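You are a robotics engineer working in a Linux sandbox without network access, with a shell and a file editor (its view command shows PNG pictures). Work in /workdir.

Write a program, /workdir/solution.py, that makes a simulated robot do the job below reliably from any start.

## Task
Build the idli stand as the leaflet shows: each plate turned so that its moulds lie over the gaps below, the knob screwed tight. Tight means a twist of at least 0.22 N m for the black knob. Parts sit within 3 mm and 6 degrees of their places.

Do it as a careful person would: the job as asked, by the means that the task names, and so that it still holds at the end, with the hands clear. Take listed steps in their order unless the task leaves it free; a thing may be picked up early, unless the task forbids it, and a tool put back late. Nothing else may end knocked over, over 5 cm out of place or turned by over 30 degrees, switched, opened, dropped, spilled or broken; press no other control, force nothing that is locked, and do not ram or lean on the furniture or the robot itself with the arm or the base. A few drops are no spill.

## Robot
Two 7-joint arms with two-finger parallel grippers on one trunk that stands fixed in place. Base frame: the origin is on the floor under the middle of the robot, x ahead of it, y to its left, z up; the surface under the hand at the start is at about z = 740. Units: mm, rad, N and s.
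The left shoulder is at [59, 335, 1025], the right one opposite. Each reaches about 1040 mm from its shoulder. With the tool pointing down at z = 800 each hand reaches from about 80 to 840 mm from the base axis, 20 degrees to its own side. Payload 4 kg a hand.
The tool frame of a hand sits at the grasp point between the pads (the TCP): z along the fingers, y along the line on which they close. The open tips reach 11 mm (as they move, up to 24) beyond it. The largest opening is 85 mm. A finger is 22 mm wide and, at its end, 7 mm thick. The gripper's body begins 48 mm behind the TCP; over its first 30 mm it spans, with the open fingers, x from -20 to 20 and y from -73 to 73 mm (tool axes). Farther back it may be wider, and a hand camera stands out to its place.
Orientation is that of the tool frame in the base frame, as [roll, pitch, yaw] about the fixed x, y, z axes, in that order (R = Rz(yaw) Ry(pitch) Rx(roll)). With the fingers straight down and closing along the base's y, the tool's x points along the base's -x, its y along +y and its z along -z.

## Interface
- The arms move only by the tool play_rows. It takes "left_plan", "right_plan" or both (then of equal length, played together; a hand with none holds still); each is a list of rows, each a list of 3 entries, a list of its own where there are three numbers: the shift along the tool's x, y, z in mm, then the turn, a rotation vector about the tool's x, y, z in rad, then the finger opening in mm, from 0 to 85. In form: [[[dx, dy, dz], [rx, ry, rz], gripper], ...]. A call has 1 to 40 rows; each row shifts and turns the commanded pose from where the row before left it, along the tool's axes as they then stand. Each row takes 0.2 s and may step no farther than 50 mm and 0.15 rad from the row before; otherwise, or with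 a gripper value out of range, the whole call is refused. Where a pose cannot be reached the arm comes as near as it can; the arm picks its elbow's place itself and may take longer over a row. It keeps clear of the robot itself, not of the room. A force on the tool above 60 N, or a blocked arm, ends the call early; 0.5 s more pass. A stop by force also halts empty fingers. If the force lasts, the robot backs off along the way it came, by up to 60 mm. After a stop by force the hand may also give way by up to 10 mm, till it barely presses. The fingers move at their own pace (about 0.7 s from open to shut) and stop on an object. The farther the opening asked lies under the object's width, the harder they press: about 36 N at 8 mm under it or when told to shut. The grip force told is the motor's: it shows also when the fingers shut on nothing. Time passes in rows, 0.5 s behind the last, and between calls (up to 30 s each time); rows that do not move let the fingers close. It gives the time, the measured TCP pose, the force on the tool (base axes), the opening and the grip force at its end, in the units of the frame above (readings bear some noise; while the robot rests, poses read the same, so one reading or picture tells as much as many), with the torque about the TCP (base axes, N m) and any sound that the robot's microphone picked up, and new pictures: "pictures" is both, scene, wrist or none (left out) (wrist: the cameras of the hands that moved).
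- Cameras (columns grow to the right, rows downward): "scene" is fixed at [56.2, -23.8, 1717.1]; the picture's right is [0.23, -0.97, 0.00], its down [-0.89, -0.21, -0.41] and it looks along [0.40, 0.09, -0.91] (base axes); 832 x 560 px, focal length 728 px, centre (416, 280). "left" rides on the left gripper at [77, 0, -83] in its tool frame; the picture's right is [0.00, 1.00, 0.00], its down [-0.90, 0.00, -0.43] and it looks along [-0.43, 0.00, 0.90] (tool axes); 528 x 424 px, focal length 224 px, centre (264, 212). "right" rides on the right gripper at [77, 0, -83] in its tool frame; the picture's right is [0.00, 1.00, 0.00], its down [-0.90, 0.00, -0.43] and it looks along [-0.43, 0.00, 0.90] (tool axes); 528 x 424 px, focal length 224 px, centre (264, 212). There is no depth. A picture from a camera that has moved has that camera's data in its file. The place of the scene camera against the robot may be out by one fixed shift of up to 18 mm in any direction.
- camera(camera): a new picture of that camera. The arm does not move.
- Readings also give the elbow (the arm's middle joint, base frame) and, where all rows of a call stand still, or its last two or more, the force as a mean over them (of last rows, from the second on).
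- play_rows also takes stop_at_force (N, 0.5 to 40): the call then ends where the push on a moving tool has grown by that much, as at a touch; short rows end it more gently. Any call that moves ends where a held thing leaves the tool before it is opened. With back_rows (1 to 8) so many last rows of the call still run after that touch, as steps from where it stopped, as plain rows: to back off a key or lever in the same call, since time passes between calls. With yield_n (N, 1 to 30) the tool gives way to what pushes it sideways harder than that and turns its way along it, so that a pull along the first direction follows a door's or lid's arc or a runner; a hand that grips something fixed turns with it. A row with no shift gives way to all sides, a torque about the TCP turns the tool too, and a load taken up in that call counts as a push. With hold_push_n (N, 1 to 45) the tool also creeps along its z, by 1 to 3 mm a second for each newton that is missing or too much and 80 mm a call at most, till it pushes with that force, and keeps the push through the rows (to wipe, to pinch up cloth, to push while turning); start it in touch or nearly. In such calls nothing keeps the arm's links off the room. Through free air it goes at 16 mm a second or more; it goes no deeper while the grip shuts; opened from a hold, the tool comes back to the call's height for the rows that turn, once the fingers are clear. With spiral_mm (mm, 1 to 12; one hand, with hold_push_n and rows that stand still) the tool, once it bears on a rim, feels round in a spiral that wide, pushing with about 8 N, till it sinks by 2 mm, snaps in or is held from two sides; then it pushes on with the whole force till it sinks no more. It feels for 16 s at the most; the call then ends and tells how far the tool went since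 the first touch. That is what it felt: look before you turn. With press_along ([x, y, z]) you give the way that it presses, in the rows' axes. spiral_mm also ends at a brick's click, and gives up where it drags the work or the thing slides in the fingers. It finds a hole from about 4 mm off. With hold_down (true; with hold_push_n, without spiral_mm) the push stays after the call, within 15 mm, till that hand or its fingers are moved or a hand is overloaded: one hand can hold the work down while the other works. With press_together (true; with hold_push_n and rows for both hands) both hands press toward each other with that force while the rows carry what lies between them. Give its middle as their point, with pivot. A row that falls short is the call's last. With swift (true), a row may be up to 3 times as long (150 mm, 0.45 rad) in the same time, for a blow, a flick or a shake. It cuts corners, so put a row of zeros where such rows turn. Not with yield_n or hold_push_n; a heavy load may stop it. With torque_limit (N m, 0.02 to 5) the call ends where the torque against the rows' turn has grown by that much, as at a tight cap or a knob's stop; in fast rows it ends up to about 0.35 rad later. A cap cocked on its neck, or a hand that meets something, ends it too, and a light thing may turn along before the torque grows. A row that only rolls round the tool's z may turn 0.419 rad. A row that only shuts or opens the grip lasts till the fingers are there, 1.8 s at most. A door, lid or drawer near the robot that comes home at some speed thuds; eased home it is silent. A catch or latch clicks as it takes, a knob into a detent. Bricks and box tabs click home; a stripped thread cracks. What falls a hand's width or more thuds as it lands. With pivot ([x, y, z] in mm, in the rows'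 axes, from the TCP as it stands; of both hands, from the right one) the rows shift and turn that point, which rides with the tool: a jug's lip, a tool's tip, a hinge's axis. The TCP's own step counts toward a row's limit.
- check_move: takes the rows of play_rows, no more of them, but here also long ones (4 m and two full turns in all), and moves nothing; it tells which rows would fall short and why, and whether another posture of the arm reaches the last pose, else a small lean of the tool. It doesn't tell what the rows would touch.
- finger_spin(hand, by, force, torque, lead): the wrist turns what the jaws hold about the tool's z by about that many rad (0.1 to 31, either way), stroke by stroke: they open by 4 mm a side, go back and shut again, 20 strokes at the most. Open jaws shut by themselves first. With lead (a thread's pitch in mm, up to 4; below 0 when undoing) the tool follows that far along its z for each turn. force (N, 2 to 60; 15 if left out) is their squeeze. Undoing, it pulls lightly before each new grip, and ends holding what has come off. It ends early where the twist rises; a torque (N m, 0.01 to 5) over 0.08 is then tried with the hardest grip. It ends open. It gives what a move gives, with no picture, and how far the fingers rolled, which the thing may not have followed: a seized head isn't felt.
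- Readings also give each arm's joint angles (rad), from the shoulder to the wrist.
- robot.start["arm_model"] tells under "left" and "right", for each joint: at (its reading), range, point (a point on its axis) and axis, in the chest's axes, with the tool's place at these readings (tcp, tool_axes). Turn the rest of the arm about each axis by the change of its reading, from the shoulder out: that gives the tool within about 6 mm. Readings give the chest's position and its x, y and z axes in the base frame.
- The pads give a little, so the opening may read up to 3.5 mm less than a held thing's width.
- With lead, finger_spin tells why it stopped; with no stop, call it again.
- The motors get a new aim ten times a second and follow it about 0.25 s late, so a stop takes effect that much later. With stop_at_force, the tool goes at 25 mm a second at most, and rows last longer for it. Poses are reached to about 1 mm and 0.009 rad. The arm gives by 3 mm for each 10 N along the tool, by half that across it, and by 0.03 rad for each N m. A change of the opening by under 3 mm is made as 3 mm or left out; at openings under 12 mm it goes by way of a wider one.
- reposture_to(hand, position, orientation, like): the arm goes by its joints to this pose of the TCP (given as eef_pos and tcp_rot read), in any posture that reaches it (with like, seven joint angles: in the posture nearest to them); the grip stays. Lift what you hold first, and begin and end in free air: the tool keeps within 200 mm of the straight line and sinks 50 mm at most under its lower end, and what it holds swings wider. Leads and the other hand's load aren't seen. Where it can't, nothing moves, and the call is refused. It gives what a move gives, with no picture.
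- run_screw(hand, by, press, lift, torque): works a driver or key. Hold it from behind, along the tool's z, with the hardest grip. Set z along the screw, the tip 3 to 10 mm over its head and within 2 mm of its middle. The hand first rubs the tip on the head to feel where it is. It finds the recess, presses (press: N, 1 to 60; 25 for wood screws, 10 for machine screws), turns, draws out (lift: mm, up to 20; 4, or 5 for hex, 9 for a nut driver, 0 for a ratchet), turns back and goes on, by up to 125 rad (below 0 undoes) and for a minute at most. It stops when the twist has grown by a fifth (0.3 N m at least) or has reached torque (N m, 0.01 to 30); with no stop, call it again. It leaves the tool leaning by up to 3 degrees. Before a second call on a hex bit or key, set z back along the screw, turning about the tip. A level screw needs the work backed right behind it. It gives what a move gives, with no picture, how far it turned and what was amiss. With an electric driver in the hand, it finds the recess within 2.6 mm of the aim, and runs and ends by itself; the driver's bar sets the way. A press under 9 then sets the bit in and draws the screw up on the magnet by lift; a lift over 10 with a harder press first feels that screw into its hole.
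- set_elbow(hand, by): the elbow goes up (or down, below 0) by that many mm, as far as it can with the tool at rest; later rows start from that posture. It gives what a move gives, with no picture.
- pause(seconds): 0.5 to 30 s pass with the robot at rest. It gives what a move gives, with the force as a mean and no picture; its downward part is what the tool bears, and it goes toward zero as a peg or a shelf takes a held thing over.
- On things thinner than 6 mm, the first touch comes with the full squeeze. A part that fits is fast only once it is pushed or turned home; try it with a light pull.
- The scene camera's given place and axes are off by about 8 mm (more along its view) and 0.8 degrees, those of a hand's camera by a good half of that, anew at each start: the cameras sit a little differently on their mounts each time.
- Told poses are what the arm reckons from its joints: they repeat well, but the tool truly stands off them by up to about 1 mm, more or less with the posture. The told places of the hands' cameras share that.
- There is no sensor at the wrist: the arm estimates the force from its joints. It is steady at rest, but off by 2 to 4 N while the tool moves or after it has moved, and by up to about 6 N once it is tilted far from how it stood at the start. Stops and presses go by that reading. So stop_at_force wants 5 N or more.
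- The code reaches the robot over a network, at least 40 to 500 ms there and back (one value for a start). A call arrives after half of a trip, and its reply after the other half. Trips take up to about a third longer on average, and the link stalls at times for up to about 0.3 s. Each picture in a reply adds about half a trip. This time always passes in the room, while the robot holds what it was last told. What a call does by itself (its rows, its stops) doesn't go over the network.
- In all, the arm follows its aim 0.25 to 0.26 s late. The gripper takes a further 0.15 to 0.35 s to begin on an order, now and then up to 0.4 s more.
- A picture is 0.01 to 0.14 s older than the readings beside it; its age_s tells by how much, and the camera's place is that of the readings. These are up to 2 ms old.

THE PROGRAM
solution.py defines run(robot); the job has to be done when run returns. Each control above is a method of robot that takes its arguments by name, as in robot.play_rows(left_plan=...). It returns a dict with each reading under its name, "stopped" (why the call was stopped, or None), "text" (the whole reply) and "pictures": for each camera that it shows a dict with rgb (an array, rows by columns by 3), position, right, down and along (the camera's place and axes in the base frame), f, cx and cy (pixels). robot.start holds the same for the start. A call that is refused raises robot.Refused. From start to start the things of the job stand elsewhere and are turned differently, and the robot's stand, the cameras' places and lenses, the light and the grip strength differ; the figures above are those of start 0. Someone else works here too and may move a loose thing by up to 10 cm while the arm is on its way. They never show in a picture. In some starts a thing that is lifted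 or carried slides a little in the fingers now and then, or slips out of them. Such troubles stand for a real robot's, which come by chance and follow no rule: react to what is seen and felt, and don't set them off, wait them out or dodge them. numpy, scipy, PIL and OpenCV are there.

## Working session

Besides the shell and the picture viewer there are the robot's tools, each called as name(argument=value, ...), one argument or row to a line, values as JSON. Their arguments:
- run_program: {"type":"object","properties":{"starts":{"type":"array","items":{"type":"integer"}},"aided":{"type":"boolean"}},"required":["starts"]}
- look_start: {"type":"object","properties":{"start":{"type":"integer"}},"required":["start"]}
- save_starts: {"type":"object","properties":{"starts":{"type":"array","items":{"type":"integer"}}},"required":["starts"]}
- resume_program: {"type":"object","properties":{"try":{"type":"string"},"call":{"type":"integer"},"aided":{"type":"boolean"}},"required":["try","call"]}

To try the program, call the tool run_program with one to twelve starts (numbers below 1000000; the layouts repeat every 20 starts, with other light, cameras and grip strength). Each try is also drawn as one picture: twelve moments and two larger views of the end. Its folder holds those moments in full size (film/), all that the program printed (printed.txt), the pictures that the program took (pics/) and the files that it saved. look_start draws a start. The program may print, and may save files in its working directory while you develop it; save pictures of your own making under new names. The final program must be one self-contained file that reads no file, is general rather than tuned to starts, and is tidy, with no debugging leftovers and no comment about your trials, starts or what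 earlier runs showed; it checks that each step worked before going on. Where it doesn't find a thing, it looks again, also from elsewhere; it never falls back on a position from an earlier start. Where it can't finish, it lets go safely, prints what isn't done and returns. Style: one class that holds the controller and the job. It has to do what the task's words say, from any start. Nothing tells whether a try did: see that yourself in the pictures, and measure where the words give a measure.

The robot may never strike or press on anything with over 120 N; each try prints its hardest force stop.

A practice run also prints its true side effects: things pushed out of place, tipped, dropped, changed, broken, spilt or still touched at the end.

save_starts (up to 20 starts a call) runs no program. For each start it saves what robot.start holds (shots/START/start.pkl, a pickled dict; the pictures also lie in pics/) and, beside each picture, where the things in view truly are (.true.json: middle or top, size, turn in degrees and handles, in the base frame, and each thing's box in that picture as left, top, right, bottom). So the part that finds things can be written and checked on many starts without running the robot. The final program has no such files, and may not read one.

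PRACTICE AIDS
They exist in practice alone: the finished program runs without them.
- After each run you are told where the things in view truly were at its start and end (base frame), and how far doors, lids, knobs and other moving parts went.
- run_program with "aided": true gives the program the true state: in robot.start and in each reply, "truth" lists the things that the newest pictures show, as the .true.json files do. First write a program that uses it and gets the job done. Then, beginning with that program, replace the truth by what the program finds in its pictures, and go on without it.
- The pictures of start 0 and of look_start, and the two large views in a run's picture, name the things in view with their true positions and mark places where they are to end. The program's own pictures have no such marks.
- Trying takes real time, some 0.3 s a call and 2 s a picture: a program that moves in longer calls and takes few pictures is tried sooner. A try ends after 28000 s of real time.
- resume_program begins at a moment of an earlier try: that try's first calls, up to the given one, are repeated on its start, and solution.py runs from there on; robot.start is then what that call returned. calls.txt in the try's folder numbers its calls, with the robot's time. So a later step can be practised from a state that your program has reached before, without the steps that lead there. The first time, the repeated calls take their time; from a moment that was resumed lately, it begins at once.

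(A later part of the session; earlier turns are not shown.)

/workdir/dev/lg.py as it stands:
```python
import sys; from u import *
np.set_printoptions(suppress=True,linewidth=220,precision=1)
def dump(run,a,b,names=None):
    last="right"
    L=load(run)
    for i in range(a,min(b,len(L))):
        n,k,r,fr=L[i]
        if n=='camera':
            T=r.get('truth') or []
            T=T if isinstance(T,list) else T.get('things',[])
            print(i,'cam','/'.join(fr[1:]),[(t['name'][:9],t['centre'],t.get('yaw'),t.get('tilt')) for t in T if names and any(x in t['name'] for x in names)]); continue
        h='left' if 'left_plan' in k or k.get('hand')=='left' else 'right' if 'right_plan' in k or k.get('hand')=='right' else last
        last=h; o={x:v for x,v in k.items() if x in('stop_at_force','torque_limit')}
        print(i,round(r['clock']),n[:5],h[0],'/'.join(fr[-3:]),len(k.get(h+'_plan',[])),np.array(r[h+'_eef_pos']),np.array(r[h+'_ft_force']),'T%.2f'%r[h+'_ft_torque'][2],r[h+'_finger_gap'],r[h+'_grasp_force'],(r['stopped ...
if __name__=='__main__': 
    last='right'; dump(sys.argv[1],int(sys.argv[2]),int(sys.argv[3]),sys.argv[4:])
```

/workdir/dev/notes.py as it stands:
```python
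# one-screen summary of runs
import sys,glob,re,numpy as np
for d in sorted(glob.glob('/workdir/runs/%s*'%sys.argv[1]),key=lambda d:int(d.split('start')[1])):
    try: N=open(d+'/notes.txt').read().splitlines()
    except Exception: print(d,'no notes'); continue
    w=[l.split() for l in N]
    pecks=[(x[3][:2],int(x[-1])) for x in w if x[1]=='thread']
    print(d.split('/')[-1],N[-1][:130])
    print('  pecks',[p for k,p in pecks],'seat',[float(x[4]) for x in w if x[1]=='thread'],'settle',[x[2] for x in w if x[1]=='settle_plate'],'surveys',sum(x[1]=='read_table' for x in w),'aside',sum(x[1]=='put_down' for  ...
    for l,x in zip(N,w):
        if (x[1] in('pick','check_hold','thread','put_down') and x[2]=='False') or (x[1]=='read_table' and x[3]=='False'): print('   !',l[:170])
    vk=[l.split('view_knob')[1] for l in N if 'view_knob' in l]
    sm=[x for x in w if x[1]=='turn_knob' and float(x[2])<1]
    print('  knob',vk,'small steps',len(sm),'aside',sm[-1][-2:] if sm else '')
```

run_program(
  starts=[68,71,72,73,74,75,76,77,78,79,88,91],
  aided=true,
)

```text
start 68: the program ran to its end; ended at 1058 s after 662 calls; force stops 0; side effects: none; picture: runs/032_start68/film.png
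truly, at the start (base frame, mm): idli stand foot middle [583.0, 14.0, 823.0], turned 87.0 degrees; spacer sleeve middle [397.0, -60.0, 751.0], turned 85.0 degrees; idli plate middle [438.0, 208.0, 752.0], turned 106.0 degrees; spacer sleeve middle [399.0, -20.0, 751.0], turned 60.0 degrees; idli plate middle [407.0, -256.0, 752.0], turned 6.0 degrees; spacer sleeve middle [439.0, -104.0, 751.0], turned -112.0 degrees; idli plate middle [646.0, 223.0, 752.0], turned 83.0 degrees; spacer sleeve middle [684.0, 21.0, 751.0], turned 3.0 degrees; idli plate middle [634.0, -259.0, 752.0], turned -22.0 degrees; red washer middle [612.0, -84.0, 742.0], turned -179.0 degrees; black knob middle [466.0, -45.0, 755.0], turned 156.0 degrees; samosa middle [500.0, -430.0, 757.0], turned 21.0 degrees; samosa middle [416.0, -430.0, 757.0], turned 7.0 degrees; chilli chutney middle [580.0, -431.0, 757.0], turned -65.0 degrees; steel tray middle [495.0, -470.0, 745.0], turned 90.0 degrees; samosa middle [491.0, -510.0, 757.0], turned -166.0 degrees
truly, at the end (base frame, mm): idli stand foot middle [585.0, 16.0, 823.0], turned 82.0 degrees; idli plate middle [585.0, 17.0, 808.0], turned 72.0 degrees; idli plate middle [586.0, 16.0, 842.0], turned 27.0 degrees; idli plate middle [586.0, 16.0, 876.0], turned 72.0 degrees; idli plate middle [586.0, 16.0, 774.0], turned 27.0 degrees; red washer middle [585.0, 16.0, 891.0], turned 47.0 degrees; black knob middle [585.0, 16.0, 909.0], turned 88.0 degrees; fennel cup middle [390.0, 490.0, 761.0], turned 170.0 degrees; samosa middle [406.0, -510.0, 757.0], turned -180.0 degrees; samosa middle [416.0, -430.0, 757.0], turned 7.0 degrees; turmeric cup middle [398.0, 582.0, 761.0], turned 130.0 degrees; samosa middle [491.0, -510.0, 757.0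], turned -166.0 degrees; samosa middle [500.0, -430.0, 757.0], turned 21.0 degrees; steel tray middle [495.0, -470.0, 745.0], turned 90.0 degrees; mustard cup middle [390.0, 674.0, 761.0], turned 90.0 degrees; spice tin lid middle [565.0, 490.0, 756.0], turned 90.0 degrees
660 The idli stand is built and its knob is tight, at about 0.47 N m.

start 71: the program ran to its end; ended at 1074 s after 665 calls; force stops 0; side effects: none; picture: runs/032_start71/film.png
truly, at the start (base frame, mm): idli stand foot middle [660.0, -6.0, 823.0], turned 176.0 degrees; spacer sleeve middle [318.0, -60.0, 751.0], turned -175.0 degrees; idli plate middle [412.0, 274.0, 752.0], turned -166.0 degrees; spacer sleeve middle [409.0, -87.0, 751.0], turned -162.0 degrees; idli plate middle [448.0, -240.0, 752.0], turned 150.0 degrees; spacer sleeve middle [400.0, -38.0, 751.0], turned -158.0 degrees; idli plate middle [645.0, 185.0, 752.0], turned 116.0 degrees; spacer sleeve middle [466.0, 128.0, 751.0], turned 84.0 degrees; idli plate middle [657.0, -226.0, 752.0], turned 130.0 degrees; red washer middle [493.0, 75.0, 742.0], turned 38.0 degrees; black knob middle [508.0, -11.0, 755.0], turned -110.0 degrees; samosa middle [500.0, -430.0, 757.0], turned 21.0 degrees; chilli chutney middle [580.0, -431.0, 757.0], turned -65.0 degrees; samosa middle [416.0, -430.0, 757.0], turned 7.0 degrees; steel tray middle [495.0, -470.0, 745.0], turned 90.0 degrees; samosa middle [491.0, -510.0, 757.0], turned -166.0 degrees
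truly, at the end (base frame, mm): idli plate middle [666.0, -9.0, 876.0], turned 126.0 degrees; idli plate middle [665.0, -9.0, 842.0], turned 171.0 degrees; idli plate middle [665.0, -9.0, 774.0], turned 80.0 degrees; idli plate middle [665.0, -9.0, 808.0], turned 126.0 degrees; black knob middle [665.0, -9.0, 909.0], turned -171.0 degrees; samosa middle [406.0, -510.0, 757.0], turned -180.0 degrees; samosa middle [416.0, -430.0, 757.0], turned 7.0 degrees; samosa middle [491.0, -510.0, 757.0], turned -166.0 degrees; samosa middle [500.0, -430.0, 757.0], turned 21.0 degrees; steel tray middle [495.0, -470.0, 745.0], turned 90.0 degrees; spice tin lid middle [565.0, 490.0, 756.0], turned 90.0 degrees; mint chutney middle [580.0, -509.0, 757.0], turned -90.0 degrees; chilli chutney middle [580.0, -431.0, 757.0], turned -65.0 degrees
663 The idli stand is built and its knob is tight, at about 0.47 N m.

start 72: the program ran to its end; ended at 1068 s after 680 calls; force stops 0; side effects: none; picture: runs/032_start72/film.png
truly, at the start (base frame, mm): idli stand foot middle [393.0, -117.0, 823.0], turned 24.0 degrees; spacer sleeve middle [275.0, 11.0, 751.0], turned -120.0 degrees; idli plate middle [334.0, 171.0, 752.0], turned -101.0 degrees; spacer sleeve middle [397.0, 21.0, 751.0], turned -179.0 degrees; idli plate middle [329.0, -375.0, 752.0], turned 90.0 degrees; spacer sleeve middle [260.0, -190.0, 751.0], turned 178.0 degrees; idli plate middle [525.0, 88.0, 752.0], turned 92.0 degrees; spacer sleeve middle [355.0, -253.0, 751.0], turned -105.0 degrees; idli plate middle [517.0, -314.0, 752.0], turned -96.0 degrees; red washer middle [326.0, 2.0, 742.0], turned -122.0 degrees; black knob middle [260.0, -107.0, 755.0], turned 136.0 degrees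; chilli chutney middle [480.0, -531.0, 757.0], turned -65.0 degrees; samosa middle [400.0, -530.0, 757.0], turned 21.0 degrees; mint chutney middle [480.0, -609.0, 757.0], turned -90.0 degrees; steel tray middle [395.0, -570.0, 745.0], turned 90.0 degrees; samosa middle [316.0, -530.0, 757.0], turned 7.0 degrees
truly, at the end (base frame, mm): idli stand foot middle [388.0, -117.0, 823.0], turned 163.0 degrees; idli plate middle [389.0, -117.0, 842.0], turned 45.0 degrees; idli plate middle [389.0, -117.0, 876.0], turned -90.0 degrees; idli plate middle [389.0, -117.0, 808.0], turned -180.0 degrees; idli plate middle [389.0, -117.0, 774.0], turned 46.0 degrees; red washer middle [389.0, -117.0, 891.0], turned 0.0 degrees; black knob middle [388.0, -117.0, 909.0], turned -154.0 degrees; turmeric cup middle [298.0, 482.0, 761.0], turned 130.0 degrees; samosa middle [400.0, -530.0, 757.0], turned 21.0 degrees; samosa middle [316.0, -530.0, 757.0], turned 7.0 degrees; fennel cup middle [290.0, 390.0, 761.0], turned 170.0 degrees; mustard cup middle [290.0, 574.0, 761.0], turned 90.0 degrees; chilli chutney middle [480.0, -531.0, 757.0], turned -65.0 degrees; steel tray middle [395.0, -570.0, 745.0], turned 90.0 degrees; samosa middle [392.0, -610.0, 757.0], turned -166.0 degrees; samosa middle [306.0, -610.0, 757.0], turned -180.0 degrees
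678 The idli stand is built and its knob is tight, at about 0.51 N m.

start 73: the program ran to its end; ended at 1068 s after 698 calls; force stops 0; side effects: none; picture: runs/032_start73/film.png
truly, at the start (base frame, mm): idli stand foot middle [441.0, 25.0, 823.0], turned -90.0 degrees; spacer sleeve middle [283.0, -13.0, 751.0], turned 165.0 degrees; idli plate middle [322.0, 234.0, 752.0], turned 99.0 degrees; spacer sleeve middle [289.0, 101.0, 751.0], turned 113.0 degrees; idli plate middle [341.0, -188.0, 752.0], turned 159.0 degrees; spacer sleeve middle [242.0, -7.0, 751.0], turned -109.0 degrees; idli plate middle [540.0, 188.0, 752.0], turned 90.0 degrees; spacer sleeve middle [474.0, -66.0, 751.0], turned 156.0 degrees; idli plate middle [543.0, -193.0, 752.0], turned 178.0 degrees; red washer middle [589.0, -38.0, 742.0], turned -140.0 degrees; black knob middle [342.0, -42.0, 755.0], turned 87.0 degrees; chilli chutney middle [480.0, -431.0, 757.0], turned -65.0 degrees; samosa middle [400.0, -430.0, 757.0], turned 21.0 degrees; steel tray middle [395.0, -470.0, 745.0], turned 90.0 degrees; samosa middle [316.0, -430.0, 757.0], turned 7.0 degrees; leaflet middle [778.0, -87.0, 873.0], turned -96.0 degrees
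truly, at the end (base frame, mm): idli stand foot middle [441.0, 25.0, 823.0], turned 151.0 degrees; idli plate middle [440.0, 26.0, 876.0], turned -65.0 degrees; idli plate middle [441.0, 26.0, 842.0], turned 70.0 degrees; idli plate middle [441.0, 25.0, 774.0], turned -19.0 degrees; idli plate middle [441.0, 26.0, 808.0], turned 116.0 degrees; red washer middle [441.0, 25.0, 891.0], turned 98.0 degrees; black knob middle [441.0, 25.0, 909.0], turned -100.0 degrees; samosa middle [391.0, -510.0, 757.0], turned -166.0 degrees; fennel cup middle [290.0, 490.0, 761.0], turned 170.0 degrees; samosa middle [400.0, -430.0, 757.0], turned 21.0 degrees; samosa middle [306.0, -510.0, 757.0], turned -180.0 degrees; samosa middle [316.0, -430.0, 757.0], turned 7.0 degrees; steel tray middle [395.0, -470.0, 745.0], turned 90.0 degrees; mint chutney middle [480.0, -509.0, 757.0], turned -90.0 degrees; turmeric cup middle [298.0, 582.0, 761.0], turned 130.0 degrees; chilli chutney middle [480.0, -431.0, 757.0], turned -65.0 degrees
696 The idli stand is built and its knob is tight, at about 0.33 N m.

start 74: the program ran to its end; ended at 998 s after 704 calls; force stops 0; side effects: none; picture: runs/032_start74/film.png
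truly, at the start (base frame, mm): idli stand foot middle [503.0, 100.0, 823.0], turned 79.0 degrees; spacer sleeve middle [635.0, 175.0, 751.0], turned 149.0 degrees; idli plate middle [346.0, 324.0, 752.0], turned -179.0 degrees; spacer sleeve middle [298.0, 152.0, 751.0], turned 57.0 degrees; idli plate middle [393.0, -142.0, 752.0], turned 157.0 degrees; spacer sleeve middle [366.0, 184.0, 751.0], turned -113.0 degrees; idli plate middle [537.0, 287.0, 752.0], turned -179.0 degrees; spacer sleeve middle [497.0, -2.0, 751.0], turned -139.0 degrees; idli plate middle [586.0, -178.0, 752.0], turned 126.0 degrees; red washer middle [307.0, -2.0, 742.0], turned -123.0 degrees; black knob middle [660.0, 59.0, 755.0], turned -47.0 degrees; chilli chutney middle [530.0, -381.0, 757.0], turned -65.0 degrees; samosa middle [450.0, -380.0, 757.0], turned 21.0 degrees; samosa middle [366.0, -380.0, 757.0], turned 7.0 degrees; steel tray middle [445.0, -420.0, 745.0], turned 90.0 degrees; mint chutney middle [530.0, -459.0, 757.0], turned -90.0 degrees
truly, at the end (base frame, mm): idli plate middle [499.0, 98.0, 876.0], turned -146.0 degrees; idli plate middle [499.0, 99.0, 842.0], turned -100.0 degrees; red washer middle [499.0, 98.0, 891.0], turned -6.0 degrees; black knob middle [500.0, 99.0, 909.0], turned 10.0 degrees; samosa middle [356.0, -460.0, 757.0], turned -180.0 degrees; fennel cup middle [340.0, 540.0, 761.0], turned 170.0 degrees; samosa middle [441.0, -460.0, 757.0], turned -166.0 degrees; samosa middle [366.0, -380.0, 757.0], turned 7.0 degrees; samosa middle [450.0, -380.0, 757.0], turned 21.0 degrees; steel tray middle [445.0, -420.0, 745.0], turned 90.0 degrees; turmeric cup middle [348.0, 632.0, 761.0], turned 130.0 degrees; mint chutney middle [530.0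, -459.0, 757.0], turned -90.0 degrees; spice tin lid middle [515.0, 540.0, 756.0], turned 90.0 degrees; chilli chutney middle [530.0, -381.0, 757.0], turned -65.0 degrees; mustard cup middle [340.0, 724.0, 761.0], turned 90.0 degrees
702 The idli stand is built and its knob is tight, at about 0.47 N m.

start 75: the program ran to its end; ended at 928 s after 663 calls; force stops 0; side effects: none; picture: runs/032_start75/film.png
truly, at the start (base frame, mm): idli stand foot middle [548.0, -26.0, 823.0], turned 87.0 degrees; spacer sleeve middle [389.0, -92.0, 751.0], turned -134.0 degrees; idli plate middle [392.0, 225.0, 752.0], turned -88.0 degrees; spacer sleeve middle [340.0, 106.0, 751.0], turned 30.0 degrees; idli plate middle [405.0, -266.0, 752.0], turned 157.0 degrees; spacer sleeve middle [443.0, -40.0, 751.0], turned -141.0 degrees; idli plate middle [593.0, 188.0, 752.0], turned 102.0 degrees; spacer sleeve middle [349.0, -71.0, 751.0], turned 77.0 degrees; idli plate middle [591.0, -253.0, 752.0], turned 130.0 degrees; red washer middle [351.0, -11.0, 742.0], turned 142.0 degrees; black knob middle [662.0, -81.0, 755.0], turned 158.0 degrees; spice tin lid middle [515.0, 440.0, 756.0], turned 90.0 degrees; fennel cup middle [340.0, 440.0, 761.0], turned 170.0 degrees; leaflet middle [820.0, 22.0, 873.0], turned -89.0 degrees; samosa middle [450.0, -480.0, 757.0], turned 21.0 degrees; turmeric cup middle [348.0, 532.0, 761.0], turned 130.0 degrees
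truly, at the end (base frame, mm): idli stand foot middle [546.0, -25.0, 823.0], turned -142.0 degrees; idli plate middle [546.0, -24.0, 876.0], turned 39.0 degrees; idli plate middle [546.0, -24.0, 808.0], turned -52.0 degrees; idli plate middle [546.0, -24.0, 842.0], turned -97.0 degrees; idli plate middle [546.0, -24.0, 774.0], turned -97.0 degrees; red washer middle [546.0, -24.0, 891.0], turned -89.0 degrees; black knob middle [546.0, -25.0, 909.0], turned -118.0 degrees; fennel cup middle [340.0, 440.0, 761.0], turned 170.0 degrees; samosa middle [365.0, -481.0, 757.0], turned 7.0 degrees; turmeric cup middle [348.0, 532.0, 761.0], turned 130.0 degrees; samosa middle [355.0, -560.0, 757.0], turned -180.0 degrees; samosa middle [450.0, -480.0, 757.0], turned 21.0 degrees; samosa middle [441.0, -560.0, 757.0], turned -166.0 degrees; steel tray middle [445.0, -520.0, 745.0], turned 90.0 degrees; mustard cup middle [340.0, 624.0, 761.0], turned 90.0 degrees; chilli chutney middle [530.0, -481.0, 757.0], turned -65.0 degrees
661 The idli stand is built and its knob is tight, at about 0.48 N m.

start 76: the program ran to its end; ended at 1093 s after 713 calls; force stops 0; side effects: none; picture: runs/032_start76/film.png
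truly, at the start (base frame, mm): idli stand foot middle [507.0, 68.0, 823.0], turned 93.0 degrees; spacer sleeve middle [288.0, 215.0, 751.0], turned 93.0 degrees; idli plate middle [404.0, 248.0, 752.0], turned 91.0 degrees; spacer sleeve middle [619.0, 75.0, 751.0], turned -101.0 degrees; idli plate middle [404.0, -137.0, 752.0], turned 141.0 degrees; spacer sleeve middle [297.0, 62.0, 751.0], turned -93.0 degrees; idli plate middle [640.0, 261.0, 752.0], turned -179.0 degrees; spacer sleeve middle [392.0, 44.0, 751.0], turned 132.0 degrees; idli plate middle [598.0, -184.0, 752.0], turned 136.0 degrees; red washer middle [342.0, 90.0, 742.0], turned 127.0 degrees; black knob middle [289.0, 171.0, 755.0], turned -177.0 degrees; spice tin lid middle [515.0, 540.0, 756.0], turned 90.0 degrees; fennel cup middle [340.0, 540.0, 761.0], turned 170.0 degrees; samosa middle [450.0, -380.0, 757.0], turned 21.0 degrees; chilli chutney middle [530.0, -381.0, 757.0], turned -65.0 degrees; leaflet middle [845.0, 94.0, 873.0], turned -89.0 degrees
truly, at the end (base frame, mm): idli stand foot middle [510.0, 70.0, 823.0], turned 61.0 degrees; idli plate middle [511.0, 70.0, 774.0], turned 57.0 degrees; idli plate middle [511.0, 70.0, 808.0], turned -168.0 degrees; idli plate middle [511.0, 70.0, 876.0], turned 101.0 degrees; idli plate middle [511.0, 70.0, 842.0], turned 57.0 degrees; red washer middle [511.0, 70.0, 891.0], turned 85.0 degrees; samosa middle [355.0, -460.0, 757.0], turned -180.0 degrees; samosa middle [441.0, -460.0, 757.0], turned -166.0 degrees; samosa middle [365.0, -381.0, 757.0], turned 7.0 degrees; samosa middle [450.0, -380.0, 757.0], turned 21.0 degrees; steel tray middle [445.0, -420.0, 745.0], turned 90.0 degrees; mint chutney middle [530.0, -459.0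, 757.0], turned -90.0 degrees; spice tin lid middle [515.0, 540.0, 756.0], turned 90.0 degrees; chilli chutney middle [530.0, -381.0, 757.0], turned -65.0 degrees
711 The idli stand is built and its knob is tight, at about 0.40 N m.

start 77: the program ran to its end; ended at 970 s after 576 calls; force stops 0; side effects: none; picture: runs/032_start77/film.png
truly, at the start (base frame, mm): idli stand foot middle [613.0, -67.0, 823.0], turned 2.0 degrees; spacer sleeve middle [514.0, -138.0, 751.0], turned -123.0 degrees; idli plate middle [372.0, 122.0, 752.0], turned 80.0 degrees; spacer sleeve middle [425.0, -144.0, 751.0], turned -66.0 degrees; idli plate middle [346.0, -347.0, 752.0], turned -98.0 degrees; spacer sleeve middle [562.0, -251.0, 751.0], turned -118.0 degrees; idli plate middle [583.0, 146.0, 752.0], turned 90.0 degrees; spacer sleeve middle [516.0, -190.0, 751.0], turned -151.0 degrees; idli plate middle [567.0, -372.0, 752.0], turned 176.0 degrees; red washer middle [352.0, -111.0, 742.0], turned 72.0 degrees; black knob middle [634.0, -191.0, 755.0], turned -61.0 degrees; samosa middle [450.0, -530.0, 757.0], turned 21.0 degrees; samosa middle [366.0, -530.0, 757.0], turned 7.0 degrees; chilli chutney middle [530.0, -531.0, 757.0], turned -65.0 degrees; steel tray middle [445.0, -570.0, 745.0], turned 90.0 degrees; samosa middle [442.0, -610.0, 757.0], turned -166.0 degrees
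truly, at the end (base frame, mm): idli stand foot middle [614.0, -65.0, 823.0], turned 1.0 degrees; spacer sleeve middle [613.0, -65.0, 763.0], turned -82.0 degrees; idli plate middle [614.0, -65.0, 808.0], turned 76.0 degrees; spacer sleeve middle [614.0, -66.0, 797.0], turned -58.0 degrees; idli plate middle [614.0, -65.0, 876.0], turned -13.0 degrees; spacer sleeve middle [614.0, -65.0, 831.0], turned -95.0 degrees; idli plate middle [614.0, -66.0, 842.0], turned 31.0 degrees; spacer sleeve middle [614.0, -66.0, 866.0], turned -139.0 degrees; red washer middle [614.0, -65.0, 891.0], turned 69.0 degrees; black knob middle [614.0, -65.0, 909.0], turned -109.0 degrees; turmeric cup middle [348.0, 482.0, 761.0], turned 130.0 degrees; samosa middle [366.0, -530.0, 757.0], turned 7.0 degrees; fennel cup middle [340.0, 390.0, 761.0], turned 170.0 degrees; samosa middle [450.0, -530.0, 757.0], turned 21.0 degrees; samosa middle [356.0, -610.0, 757.0], turned -180.0 degrees; steel tray middle [445.0, -570.0, 745.0], turned 90.0 degrees
574 The idli stand is built and its knob is tight, at about 0.46 N m.

start 78: the program ran to its end; ended at 1146 s after 675 calls; force stops 0; side effects: none; picture: runs/032_start78/film.png
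truly, at the start (base frame, mm): idli stand foot middle [621.0, -70.0, 823.0], turned -94.0 degrees; spacer sleeve middle [598.0, 60.0, 751.0], turned 33.0 degrees; idli plate middle [428.0, 263.0, 752.0], turned 108.0 degrees; spacer sleeve middle [524.0, 86.0, 751.0], turned 21.0 degrees; idli plate middle [427.0, -211.0, 752.0], turned -178.0 degrees; spacer sleeve middle [344.0, -51.0, 751.0], turned 121.0 degrees; idli plate middle [656.0, 274.0, 752.0], turned 99.0 degrees; spacer sleeve middle [712.0, 49.0, 751.0], turned -15.0 degrees; idli plate middle [610.0, -238.0, 752.0], turned -1.0 degrees; red washer middle [609.0, 111.0, 742.0], turned 20.0 degrees; black knob middle [406.0, -37.0, 755.0], turned -124.0 degrees; samosa middle [500.0, -380.0, 757.0], turned 21.0 degrees; chilli chutney middle [580.0, -381.0, 757.0], turned -65.0 degrees; samosa middle [416.0, -380.0, 757.0], turned 7.0 degrees; steel tray middle [495.0, -420.0, 745.0], turned 90.0 degrees; samosa middle [491.0, -460.0, 757.0], turned -166.0 degrees
truly, at the end (base frame, mm): idli stand foot middle [623.0, -65.0, 823.0], turned 117.0 degrees; idli plate middle [623.0, -66.0, 842.0], turned -117.0 degrees; idli plate middle [623.0, -66.0, 808.0], turned 108.0 degrees; idli plate middle [622.0, -66.0, 876.0], turned -72.0 degrees; idli plate middle [622.0, -66.0, 774.0], turned -117.0 degrees; red washer middle [623.0, -66.0, 891.0], turned -150.0 degrees; black knob middle [623.0, -65.0, 909.0], turned 19.0 degrees; samosa middle [406.0, -460.0, 757.0], turned -180.0 degrees; samosa middle [416.0, -380.0, 757.0], turned 7.0 degrees; samosa middle [491.0, -460.0, 757.0], turned -166.0 degrees; samosa middle [500.0, -380.0, 757.0], turned 21.0 degrees; steel tray middle [495.0,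 -420.0, 745.0], turned 90.0 degrees; mint chutney middle [580.0, -459.0, 757.0], turned -90.0 degrees; spice tin lid middle [565.0, 540.0, 756.0], turned 90.0 degrees; chilli chutney middle [580.0, -381.0, 757.0], turned -65.0 degrees
673 The idli stand is built and its knob is tight, at about 0.46 N m.

start 79: the program ran to its end; ended at 1002 s after 646 calls; force stops 0; side effects: none; picture: runs/032_start79/film.png
truly, at the start (base frame, mm): idli stand foot middle [455.0, 0.0, 823.0], turned 90.0 degrees; spacer sleeve middle [585.0, -4.0, 751.0], turned -62.0 degrees; idli plate middle [329.0, 270.0, 752.0], turned -172.0 degrees; spacer sleeve middle [353.0, -50.0, 751.0], turned 172.0 degrees; idli plate middle [334.0, -198.0, 752.0], turned 158.0 degrees; spacer sleeve middle [322.0, 103.0, 751.0], turned 13.0 degrees; idli plate middle [522.0, 212.0, 752.0], turned 91.0 degrees; spacer sleeve middle [574.0, 98.0, 751.0], turned -27.0 degrees; idli plate middle [550.0, -200.0, 752.0], turned 176.0 degrees; red washer middle [265.0, -48.0, 742.0], turned -109.0 degrees; black knob middle [354.0, 31.0, 755.0], turned 87.0 degrees; leaflet middle [789.0, -52.0, 873.0], turned -99.0 degrees; chilli chutney middle [480.0, -431.0, 757.0], turned -65.0 degrees; samosa middle [400.0, -430.0, 757.0], turned 21.0 degrees; steel tray middle [395.0, -470.0, 745.0], turned 90.0 degrees; samosa middle [316.0, -430.0, 757.0], turned 7.0 degrees
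truly, at the end (base frame, mm): idli plate middle [450.0, 1.0, 876.0], turned 125.0 degrees; idli plate middle [451.0, 1.0, 842.0], turned 169.0 degrees; idli plate middle [451.0, 2.0, 808.0], turned 34.0 degrees; idli plate middle [451.0, 0.0, 774.0], turned 168.0 degrees; red washer middle [450.0, 1.0, 891.0], turned -119.0 degrees; black knob middle [451.0, 1.0, 909.0], turned 41.0 degrees; samosa middle [391.0, -510.0, 757.0], turned -166.0 degrees; fennel cup middle [290.0, 490.0, 761.0], turned 170.0 degrees; samosa middle [306.0, -510.0, 757.0], turned -180.0 degrees; samosa middle [400.0, -430.0, 757.0], turned 21.0 degrees; samosa middle [316.0, -430.0, 757.0], turned 7.0 degrees; steel tray middle [395.0, -470.0, 745.0], turned 90.0 degrees; mint chutney middle [480.0, -509.0, 757.0], turned -90.0 degrees; turmeric cup middle [298.0, 582.0, 761.0], turned 130.0 degrees; chilli chutney middle [480.0, -431.0, 757.0], turned -65.0 degrees; spice tin lid middle [465.0, 490.0, 756.0], turned 90.0 degrees
644 The idli stand is built and its knob is tight, at about 0.49 N m.

start 88: the program ran to its end; ended at 1065 s after 780 calls; force stops 0; side effects: none; picture: runs/032_start88/film.png
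truly, at the start (base frame, mm): idli stand foot middle [583.0, 14.0, 823.0], turned 87.0 degrees; spacer sleeve middle [397.0, -60.0, 751.0], turned 85.0 degrees; idli plate middle [438.0, 208.0, 752.0], turned 106.0 degrees; spacer sleeve middle [399.0, -20.0, 751.0], turned 60.0 degrees; idli plate middle [406.0, -256.0, 752.0], turned 6.0 degrees; spacer sleeve middle [439.0, -104.0, 751.0], turned -112.0 degrees; idli plate middle [646.0, 223.0, 752.0], turned 83.0 degrees; spacer sleeve middle [684.0, 21.0, 751.0], turned 3.0 degrees; idli plate middle [634.0, -259.0, 752.0], turned -22.0 degrees; red washer middle [612.0, -84.0, 742.0], turned -179.0 degrees; black knob middle [466.0, -45.0, 755.0], turned 156.0 degrees; spice tin lid middle [565.0, 490.0, 756.0], turned 90.0 degrees; leaflet middle [895.0, 30.0, 873.0], turned -101.0 degrees; fennel cup middle [390.0, 490.0, 761.0], turned 170.0 degrees; samosa middle [415.0, -431.0, 757.0], turned 7.0 degrees; samosa middle [500.0, -430.0, 757.0], turned 21.0 degrees
truly, at the end (base frame, mm): idli stand foot middle [586.0, 14.0, 823.0], turned 37.0 degrees; idli plate middle [585.0, 14.0, 774.0], turned 5.0 degrees; idli plate middle [586.0, 14.0, 842.0], turned -86.0 degrees; idli plate middle [586.0, 14.0, 876.0], turned 49.0 degrees; idli plate middle [586.0, 15.0, 808.0], turned -40.0 degrees; red washer middle [586.0, 14.0, 891.0], turned 121.0 degrees; black knob middle [586.0, 14.0, 909.0], turned 64.0 degrees; samosa middle [405.0, -510.0, 757.0], turned -180.0 degrees; samosa middle [415.0, -431.0, 757.0], turned 7.0 degrees; turmeric cup middle [398.0, 582.0, 761.0], turned 130.0 degrees; samosa middle [491.0, -510.0, 757.0], turned -166.0 degrees; samosa middle [500.0, -430.0, 757.0], turned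 21.0 degrees; steel tray middle [495.0, -470.0, 745.0], turned 90.0 degrees; mustard cup middle [390.0, 674.0, 761.0], turned 90.0 degrees; spice tin lid middle [565.0, 490.0, 756.0], turned 90.0 degrees; mint chutney middle [580.0, -509.0, 757.0], turned -90.0 degrees
778 The idli stand is built and its knob is tight, at about 0.37 N m.

start 91: the program ran to its end; ended at 1136 s after 711 calls; force stops 0; side effects: none; picture: runs/032_start91/film.png
truly, at the start (base frame, mm): idli stand foot middle [660.0, -6.0, 823.0], turned 176.0 degrees; spacer sleeve middle [318.0, -61.0, 751.0], turned -175.0 degrees; idli plate middle [412.0, 273.0, 752.0], turned -166.0 degrees; spacer sleeve middle [409.0, -87.0, 751.0], turned -162.0 degrees; idli plate middle [448.0, -240.0, 752.0], turned 150.0 degrees; spacer sleeve middle [400.0, -39.0, 751.0], turned -158.0 degrees; idli plate middle [645.0, 185.0, 752.0], turned 116.0 degrees; spacer sleeve middle [466.0, 128.0, 751.0], turned 84.0 degrees; idli plate middle [656.0, -226.0, 752.0], turned 130.0 degrees; red washer middle [493.0, 75.0, 742.0], turned 38.0 degrees; black knob middle [508.0, -11.0, 755.0], turned -110.0 degrees; samosa middle [500.0, -430.0, 757.0], turned 21.0 degrees; chilli chutney middle [580.0, -431.0, 757.0], turned -65.0 degrees; samosa middle [415.0, -431.0, 757.0], turned 7.0 degrees; spice tin lid middle [565.0, 490.0, 756.0], turned 90.0 degrees; steel tray middle [495.0, -470.0, 745.0], turned 90.0 degrees
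truly, at the end (base frame, mm): idli plate middle [659.0, -9.0, 876.0], turned 138.0 degrees; idli plate middle [659.0, -9.0, 842.0], turned -178.0 degrees; black knob middle [659.0, -9.0, 909.0], turned -118.0 degrees; fennel cup middle [390.0, 490.0, 761.0], turned 170.0 degrees; samosa middle [405.0, -510.0, 757.0], turned -180.0 degrees; samosa middle [415.0, -431.0, 757.0], turned 7.0 degrees; samosa middle [491.0, -510.0, 757.0], turned -166.0 degrees; samosa middle [500.0, -430.0, 757.0], turned 21.0 degrees; steel tray middle [495.0, -470.0, 745.0], turned 90.0 degrees; spice tin lid middle [565.0, 490.0, 756.0], turned 90.0 degrees; mint chutney middle [580.0, -509.0, 757.0], turned -90.0 degrees; chilli chutney middle [580.0, -431.0, 757.0], turned -65.0 degrees
709 The idli stand is built and its knob is tight, at about 0.45 N m.
```

```bash
cd /workdir/dev; python notes.py 032 | cut -c1-200; cat k4.py; cat k5.py; python k4.py 032; python k5.py 032 | grep grip
```

```text
032_start68 660 The idli stand is built and its knob is tight, at about 0.47 N m.
  pecks [0, 0, 0, 0, 0, 0, 0, 0, 0, 0] seat [-1.1, -1.2, -0.8, -0.6, -0.7, -0.7, -1.2, -0.0, -1.2, -0.2] settle ['0.0', '0.9', '1.0', '1.0'] surveys 5 aside 3
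   ! 32 read_table False False [579.0, 12.0] {'plate': [[440.0, 207.0], [647.0, 222.0]], 'knob': [[462.0, -45.0]], 'washer': [[609.0, -83.0]], 'sleeve': [[438.0, -104.0], [394
   ! 152 put_down False [400.0, 45.0, 741.0]
   ! 185 put_down False [400.0, 45.0, 741.0]
  knob [' 6.5 [583.0, 17.0] -9.0', ' -0.5 [585.0, 15.0] -18.0'] small steps 43 aside ['[-1.0,', '1.1]']
032_start71 663 The idli stand is built and its knob is tight, at about 0.47 N m.
  pecks [0, 0, 2, 0, 0, 0, 0, 0, 0, 0] seat [-0.0, -0.5, 0.3, -0.6, -0.5, -0.2, 0.1, -0.1, 0.1, 0.1] settle ['0.0', '1.2', '1.0', '0.9'] surveys 2 aside 0
  knob [' 6.5 [660.0, -5.0] -19.0', ' 1.5 [666.0, -10.0] -53.0'] small steps 28 aside ['[-2.7,', '1.5]']
032_start72 678 The idli stand is built and its knob is tight, at about 0.51 N m.
  pecks [0, 0, 1, 0, 0, 0, 0, 0, 0, 0] seat [-0.1, 0.1, -1.3, -1.5, -1.4, 0.2, -1.3, 0.4, -0.7, -0.9] settle ['0.0', '0.9', '0.9', '1.3'] surveys 3 aside 1
   ! 169 check_hold False sleeve [0.0, 0.0, -11.0] [0.001, -0.0]
  knob [' 4.0 [389.0, -119.0] 47.0', ' -1.5 [388.0, -117.0] 90.0'] small steps 90 aside ['[2.1,', '0.2]']
032_start73 696 The idli stand is built and its knob is tight, at about 0.33 N m.
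  pecks [6, 0, 0, 0, 0, 0, 0, 0, 0, 0] seat [-1.3, -1.1, -0.8, -0.9, -1.0, -1.3, -3.9, -0.5, -1.7, -0.0] settle ['0.0', '1.0', '1.0', '0.9'] surveys 2 aside 0
  knob [' 4.0 [438.0, 25.0] -30.0', ' -1.5 [440.0, 26.0] 25.0'] small steps 140 aside ['[-1.2,', '-0.6]']
032_start74 702 The idli stand is built and its knob is tight, at about 0.47 N m.
  pecks [0, 0, 1, 0, 0, 0, 0, 0, 0, 0] seat [-0.6, 3.5, -1.0, 4.7, -0.9, -0.1, 0.2, 0.2, -1.1, -0.6] settle ['0.0', '1.3', '1.0', '0.9'] surveys 4 aside 2
   ! 136 put_down False [537.0, 287.0, 741.0]
   ! 355 check_hold False plate [1.2, -0.3, -5.9] [-0.002, -0.015]
  knob [' 5.5 [502.0, 100.0] -86.0', ' -1.5 [498.0, 98.0] -56.0'] small steps 91 aside ['[1.1,', '-0.1]']
032_start75 661 The idli stand is built and its knob is tight, at about 0.48 N m.
  pecks [0, 0, 0, 0, 0, 0, 0, 0, 0, 1] seat [117.3, -0.1, 0.2, 0.1, -0.5, -0.8, -1.5, -0.8, -0.6, -1.1] settle ['0.0', '1.0', '1.1', '1.1'] surveys 2 aside 2
   ! 114 thread False sleeve 117.3 pecks 0
   ! 116 put_down False [444.0, -41.0, 741.0]
  knob [' 5.0 [549.0, -28.0] 3.0', ' -0.5 [546.0, -25.0] -51.0'] small steps 92 aside ['[1.7,', '-0.3]']
032_start76 711 The idli stand is built and its knob is tight, at about 0.40 N m.
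  pecks [0, 0, 0, 0, 0, 0, 0, 0, 0, 0] seat [-0.6, -0.7, -1.1, -0.9, -0.9, -0.8, -1.0, -0.7, 0.0, -1.9] settle ['0.0', '1.2', '0.9', '0.7'] surveys 3 aside 0
   ! 164 pick False sleeve left [393.0, 44.0] 0.61 [0.3, 0.61] 0.6 22.7 
  knob [' 4.5 [508.0, 68.0] -41.0', ' -2.0 [512.0, 70.0] -79.0'] small steps 140 aside ['[-0.6,', '-0.3]']
032_start77 574 The idli stand is built and its knob is tight, at about 0.46 N m.
  pecks [0, 1, 1, 0, 0, 0, 0, 0, 0, 0] seat [0.1, 0.5, 0.2, 0.3, -0.3, 0.3, -0.1, 0.7, 1.1, 0.4] settle ['0.0', '0.9', '1.1', '1.2'] surveys 2 aside 1
  knob [' 5.5 [612.0, -67.0] 81.0', ' -0.0 [614.0, -66.0] 77.0'] small steps 40 aside ['[-0.8,', '-0.6]']
032_start78 673 The idli stand is built and its knob is tight, at about 0.46 N m.
  pecks [0, 0, 0, 0, 0, 0, 0, 0, 0, 0] seat [-0.6, -0.1, -0.2, 2.2, -0.1, 0.2, 0.6, -1.1, -2.0, -0.2] settle ['0.0', '0.9', '1.1', '1.1'] surveys 4 aside 1
   ! 337 pick False plate left [655.0, 273.0] 0.35 [0.55, 0.35] 0.23 30.0 
   ! 352 read_table False False [620.0, -66.0] {'plate': [], 'knob': [[406.0, -36.0]], 'washer': [[609.0, 111.0]], 'sleeve': []}
  knob [' 6.0 [620.0, -66.0] -9.0', ' -0.0 [622.0, -65.0] -72.0'] small steps 63 aside ['[-1.1,', '-1.1]']
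032_start79 644 The idli stand is built and its knob is tight, at about 0.49 N m.
  pecks [0, 0, 0, 0, 0, 0, 0, 0, 0, 0] seat [-1.1, -0.6, -0.9, -0.9, -0.9, -1.0, -0.2, -0.9, -2.1, -1.8] settle ['0.0', '1.2', '0.8', '1.1'] surveys 3 aside 3
   ! 231 pick False plate left [521.0, 212.0] 0.5 [1.2, 0.5] 0.38 25.6 
  knob [' 5.0 [451.0, 1.0] -43.0', ' -2.0 [449.0, 1.0] -55.0'] small steps 36 aside ['[1.1,', '-0.2]']
032_start88 778 The idli stand is built and its knob is tight, at about 0.37 N m.
  pecks [0, 0, 9, 0, 0, 0, 0, 0, 0, 7] seat [-0.3, -1.6, -1.7, -0.4, 0.5, 0.2, 0.3, -1.5, -1.9, -1.6] settle ['0.0', '0.9', '1.1', '1.0'] surveys 3 aside 0
   ! 122 pick False washer right [612.0, -83.0] 0.0 [-0.56, 0.0] -0.6 13.2 
  knob [' 5.5 [585.0, 14.0] 15.0', ' -1.0 [587.0, 14.0] -41.0'] small steps 140 aside ['[2.0,', '-1.9]']
032_start91 709 The idli stand is built and its knob is tight, at about 0.45 N m.
  pecks [0, 0, 6, 0, 0, 0, 0, 0, 0, 0] seat [-0.4, -1.1, -1.4, -1.0, -0.3, -0.4, -0.6, -0.2, 2.7, -0.0] settle ['0.0', '0.9', '0.6', '1.2'] surveys 3 aside 1
   ! 140 put_down False [644.0, 186.0, 741.0]
  knob [' 8.0 [659.0, -7.0] -30.0', ' 2.0 [659.0, -9.0] -42.0'] small steps 22 aside ['[0.7,', '-0.1]']
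import sys,glob; from u import *
for run in sys.argv[1:]:
    try: L=load(run)
    except Exception: continue
    out=[]; last=None
    for i,(n,k,r,fr) in enumerate(L):
        if not any('knob' in f or 'screw' in f for f in fr): continue
        T=r.get('truth') or []
        pl=sorted([t for t in T if 'plate' in t['name']],key=lambda t:t['centre'][2])
        if n=='camera' and len(pl)==4:
            y=np.array([t['yaw'] for t in pl]); out.append(((np.diff(y))%90-45).astype(int).tolist())
    print(run,out[0] if out else None,out[-5:])
import sys; from u import *
np.set_printoptions(suppress=True,linewidth=250,precision=2)
for run in sys.argv[1:]:
    L=load(run); rows=[]; tot=0; last=None; off=None; zero=[]; first=None
    for i,(n,k,r,fr) in enumerate(L):
        if 'screw_knob' not in fr and '_screw' not in fr: continue
        T=r.get('truth') or []
        kn=[t for t in T if 'black kno' in t['name']]; st=[t for t in T if 'stand foot' in t['name']]
        pl=sorted([t for t in T if 'plate' in t['name']],key=lambda t:t['centre'][2])
        sy=None
        if st: sy=st[0]['yaw']; off=sy-pl[0]['yaw'] if pl and pl[0]['centre'][2]<780 else off
        elif pl and pl[0]['centre'][2]<780: sy=pl[0]['yaw']+(off or 0)
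        if kn and sy is not None:
            rel=kn[0]['yaw']-sy
            if last is not None: tot+=(last-rel+60)%360-60
            else: first=kn[0]['centre'][2]
            last=rel
        if 'turn_knob' in fr and 'tighten_knob' in fr:
            h='left' if 'left_plan' in k else 'right'
            if k[h+'_plan'][0][2]>1: zero.append(r[h+'_ft_torque'][2])
            else: rows.append((tot-2160,r[h+'_ft_torque'][2],r[h+'_ft_force'][2],sy if sy is not None else np.nan,r[h+'_grasp_force'],np.hypot(*r[h+'_ft_force'][:2])))
    R=np.array(rows); z=np.mean(zero)
    print(run,'grip %.0f'%R[:,4].mean(),'end %.0f'%(tot-2160),'zero %.2f sd %.2f'%(z,np.std(zero)),'z0',first)
    print(' ang',R[:,0].astype(int)); print(' tq ',((R[:,1]-z)*100).astype(int)); print(' P  ',R[:,2].astype(int)); print(' sy ',R[:,3]); print(' Fxy',R[:,5].astype(int))Traceback (most recent call last):
  File "/workdir/dev/k5.py", line 4, in <module>
    L=load(run); rows=[]; tot=0; last=None; off=None; zero=[]; first=None
  File "/workdir/dev/u.py", line 3, in load
    def load(run): return pickle.load(open(f'/workdir/runs/{run}/log.pkl','rb'))
                                      ~~~~^^^^^^^^^^^^^^^^^^^^^^^^^^^^^^^^^^^^^
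FileNotFoundError: [Errno 2] No such file or directory: '/workdir/runs/032/log.pkl'
```

```bash
cd /workdir/dev; R=$(ls ../runs | grep -E '^03[12]_'); python k4.py $R | cut -c1-170; python k5.py $R 2>&1 | grep -E "grip|Error"
```

```text
031_start60 [2, 1, 0] [[1, 1, 1], [1, 1, 1], [0, 1, 1], [0, 1, 1], [1, 0, 1]]
031_start61 [1, 1, 1] [[1, 0, 1], [0, 0, 1], [0, 0, 0], [0, 0, 0], [-1, 0, 0]]
031_start62 [1, 2, 1] [[1, 1, 2], [1, 1, 2], [1, 0, 2], [1, 0, 2], [1, 1, 1]]
031_start63 [1, 1, 1] [[1, 1, 1], [1, 1, 1], [1, 1, 0], [1, 1, 0], [1, 0, 1]]
031_start64 [1, 1, 1] [[0, 1, 2], [0, 1, 2], [0, 1, 1], [0, 1, 1], [0, 0, 1]]
031_start65 [1, 1, 2] [[1, 1, 1], [1, 1, 1], [1, 0, 1], [1, 0, 1], [0, 1, 0]]
031_start66 [1, 1, 1] [[1, 0, 0], [0, 0, 0], [0, 0, -1], [-1, 0, -1], [-1, 0, -1]]
031_start67 [1, 1, 1] [[1, 1, 0], [0, 1, 0], [0, 0, 0], [0, 0, -1], [0, -1, 0]]
031_start68 None []
031_start69 [2, 1, 1] [[1, 1, 1], [1, 1, 1], [1, 1, 1], [1, 1, 1], [1, 0, 1]]
031_start70 [1, 1, 1] [[1, 1, 1], [1, 1, 1], [1, 1, 0], [1, 1, 0], [1, 0, 0]]
031_start71 None []
032_start68 [1, 1, 1] [[1, 1, 1], [1, 1, 1], [1, 0, 1], [1, 0, 1], [0, 0, 0]]
032_start71 [1, 1, 1] [[2, 1, 1], [1, 1, 1], [1, 1, 0], [1, 1, 0], [1, 0, 0]]
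032_start72 [1, 1, 1] [[0, 0, 1], [0, 0, 1], [-1, 0, 1], [-1, 0, 0], [-1, 0, 0]]
032_start73 [1, 1, 1] [[1, 1, 0], [0, 1, 0], [0, 0, 0], [0, 0, -1], [0, -1, 0]]
032_start74 [2, 1, 1] [[1, 1, 0], [1, 1, 0], [1, 0, 0], [0, 0, 0], [1, 0, -1]]
032_start75 [1, 1, 1] [[0, 1, 1], [0, 1, 1], [0, 1, 0], [0, 1, 0], [0, 0, 1]]
032_start76 [2, 0, 1] [[0, 1, 0], [0, 0, 0], [0, 0, 0], [0, -1, 0], [0, 0, -1]]
032_start77 [1, 1, 1] [[1, 1, 1], [1, 1, 1], [0, 1, 0], [0, 1, 0], [0, 0, 1]]
032_start78 [1, 1, 1] [[1, 1, 1], [1, 1, 0], [1, 1, 0], [0, 0, 1], [0, 0, 0]]
032_start79 [1, 1, 1] [[1, 1, 1], [1, 1, 1], [1, 0, 1], [1, 0, 1], [1, 0, 1]]
032_start88 [1, 1, 1] [[0, 1, 1], [0, 1, 0], [-1, 1, 0], [0, 0, 0], [0, -1, 0]]
032_start91 [1, 1, 1] [[1, 1, 1], [1, 0, 1], [1, 0, 1], [1, 0, 1], [1, 0, 1]]
031_start60 grip 42 end 70 zero 0.01 sd 0.10 z0 915.0
031_start61 grip 24 end 44 zero 0.01 sd 0.05 z0 915.0
031_start62 grip 39 end 43 zero 0.07 sd 0.11 z0 915.0
031_start63 grip 37 end 43 zero 0.10 sd 0.07 z0 915.0
031_start64 grip 35 end 46 zero 0.12 sd 0.05 z0 915.0
031_start65 grip 31 end 56 zero 0.14 sd 0.08 z0 915.0
031_start66 grip 25 end 66 zero -0.05 sd 0.08 z0 915.0
031_start67 grip 24 end 72 zero 0.08 sd 0.08 z0 915.0
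    print(run,'grip %.0f'%R[:,4].mean(),'end %.0f'%(tot-2160),'zero %.2f sd %.2f'%(z,np.std(zero)),'z0',first)
IndexError: too many indices for array: array is 1-dimensional, but 2 were indexed
```

```bash
cd /workdir/dev; for r in 031_start69 031_start70 $(ls ../runs | grep -E '^032_'); do python k5.py $r 2>&1 | grep -E "grip|Error"; done; grep -E "thread|check_hold|pick|put_down" ../runs/032_start75/notes.txt | head -12 | cut -c1-160;  python lg.py 032_start75 104 124 sleeve | cut -c1-250
```

```text
031_start69 grip 33 end 33 zero 0.23 sd 0.06 z0 915.0
031_start70 grip 37 end 76 zero 0.05 sd 0.07 z0 915.0
032_start68 grip 38 end 72 zero 0.06 sd 0.06 z0 915.0
032_start71 grip 40 end 54 zero -0.04 sd 0.09 z0 915.0
032_start72 grip 38 end 83 zero 0.02 sd 0.06 z0 915.0
032_start73 grip 23 end 45 zero 0.02 sd 0.06 z0 915.0
032_start74 grip 39 end 50 zero 0.06 sd 0.09 z0 915.0
032_start75 grip 29 end 51 zero -0.02 sd 0.10 z0 915.0
032_start76 grip 23 end 49 zero 0.08 sd 0.07 z0 915.0
032_start77 grip 26 end 52 zero 0.07 sd 0.05 z0 915.0
032_start78 grip 40 end 53 zero 0.01 sd 0.03 z0 915.0
032_start79 grip 43 end 40 zero 0.09 sd 0.08 z0 915.0
032_start88 grip 24 end 47 zero -0.01 sd 0.04 z0 915.0
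032_start91 grip 37 end 37 zero -0.13 sd 0.09 z0 915.0
104 pick True sleeve right [444.0, -41.0] 0.61 [-0.56, 0.61] -0.6 21.0 [444.057, -40.575, 740.388, -0.023, 0.0, 0.0]
107 check_hold True sleeve [0.0, 0.0, 0.0] [-0.0, -0.0]
110 check_hold True sleeve [0.0, 0.0, 0.0] [0.001, 0.002]
114 thread False sleeve 117.3 pecks 0
116 put_down False [444.0, -41.0, 741.0]
134 pick True knob right [662.0, -82.0] 0.0 [-0.36, 0.0] -0.6 22.6 [662.415, -81.151, 740.66, 0.493, 0.0, 0.0]
140 put_down True [400.0, 75.0, 741.0]
156 pick True plate right [591.0, -254.0] 0.61 [-1.27, 0.61] -1.2 30.0 [591.813, -252.911, 741.225, 0.689, -0.002, -0.002]
159 check_hold True plate [0.3, 0.2, -0.2] [-0.002, -0.002]
162 check_hold True plate [-0.1, -0.3, 0.0] [0.001, 0.007]
168 thread True plate -0.1 pecks 0
185 pick True sleeve right [350.0, -72.0] 0.61 [-0.82, 0.61] -0.6 20.0 [350.028, -71.232, 740.781, 0.816, 0.0, 0.0]
104 cam add/put_on/pick/look [('spacer sl', [389.0, -92.0, 751.0], -134.0, 0), ('spacer sl', [340.0, 106.0, 751.0], 30.0, 0), ('spacer sl', [443.0, -40.0, 751.0], -143.0, 0), ('spacer sl', [349.0, -71.0, 751.0], 77.0, 0)]
105 162 play_ r rise/shift_by/move 9 [437.5 -37.2 973.4] [-0.3 -0.4 -1.6] T-0.11 16.8 28.5 
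106 163 pause r put_on/line_up/look 0 [437.4 -36.8 972.8] [-0.2 -0.4 -1.6] T-0.11 16.8 28.7 
107 cam add/put_on/line_up/look [('spacer sl', [389.0, -92.0, 751.0], -134.0, 0), ('spacer sl', [340.0, 106.0, 751.0], 30.0, 0), ('spacer sl', [444.0, -41.0, 953.0], -143.0, 0), ('spacer sl', [349.0, -71.0, 751.0], 77.0, 0)]
108 164 play_ r line_up/travel/move 4 [542.1 -23.5 965.3] [ 0.3 -0.9 -1. ] T0.06 16.8 28.7 
109 166 pause r put_on/line_up/look 0 [541.6 -23.4 965.8] [ 0.  -1.  -0.1] T0.05 16.8 28.3 
110 cam add/put_on/line_up/look [('spacer sl', [389.0, -92.0, 751.0], -134.0, 0), ('spacer sl', [340.0, 106.0, 751.0], 30.0, 0), ('spacer sl', [548.0, -27.0, 946.0], -145.0, 0), ('spacer sl', [349.0, -71.0, 751.0], 77.0, 0)]
111 166 play_ r put_on/line_up/move 1 [542.3 -21.6 949.9] [-0.2  0.4 -1. ] T-0.07 16.8 28.6 
112 168 play_ r bring/shift_by/move 2 [542.6 -21.8 941.9] [ 1.1 -0.8  0.1] T0.04 16.8 29.0 
113 170 play_ r lower/shift_by/move 12 [542.4 -21.5 918.6] [ 0.2 -0.4 -0.7] T0.01 16.8 29.1 
114 172 play_ r lower/shift_by/move 27 [542.6 -21.6 900.4] [ 0.5 -0.4  0.7] T0.09 8.0 29.4 stopped in row 6 (right hand): the force on the to
115 173 play_ r put_down/let_go/grip 1 [542.5 -21.6 900.4] [ 0.  -0.7  0.2] T0.07 34.3 0.1 
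116 175 play_ r rise/shift_by/move 3 [541.6 -21.5 972.7] [-0.8  0.1 -2.1] T-0.11 34.3 0.0 
117 176 play_ r fell_onto_rod/travel/move 2 [541.2 -21.1 972.5] [-1.8 -1.  -2.4] T-0.04 34.3 0.1 
118 184 play_ r put_on/fell_onto_rod/move 32 [541.2 -20.6 784.5] [-0.7 -0.9  0. ] T0.06 34.3 0.1 
119 185 play_ r put_on/fell_onto_rod/grip 1 [540.8 -20.  784.7] [ 0.  -1.3 -1. ] T0.13 16.8 28.7 
120 187 play_ r put_on/fell_onto_rod/grip 1 [540.8 -20.  784.7] [ 0.1 -1.3 -1.2] T0.13 34.0 0.1 
121 189 play_ r rise/shift_by/move 8 [540.3 -20.9 971.5] [-0.5 -1.2 -2.1] T-0.17 34.0 0.1 
122 192 play_ r pick/travel/move 9 [660.8 -81.4 885.8] [0.9 0.  0.3] T-0.24 50.0 0.1 
123 193 pause r move_aside/pick/look 0 [660.5 -81.5 885.1] [ 0.4 -0.2 -0.4] T-0.18 50.0 0.0 
```

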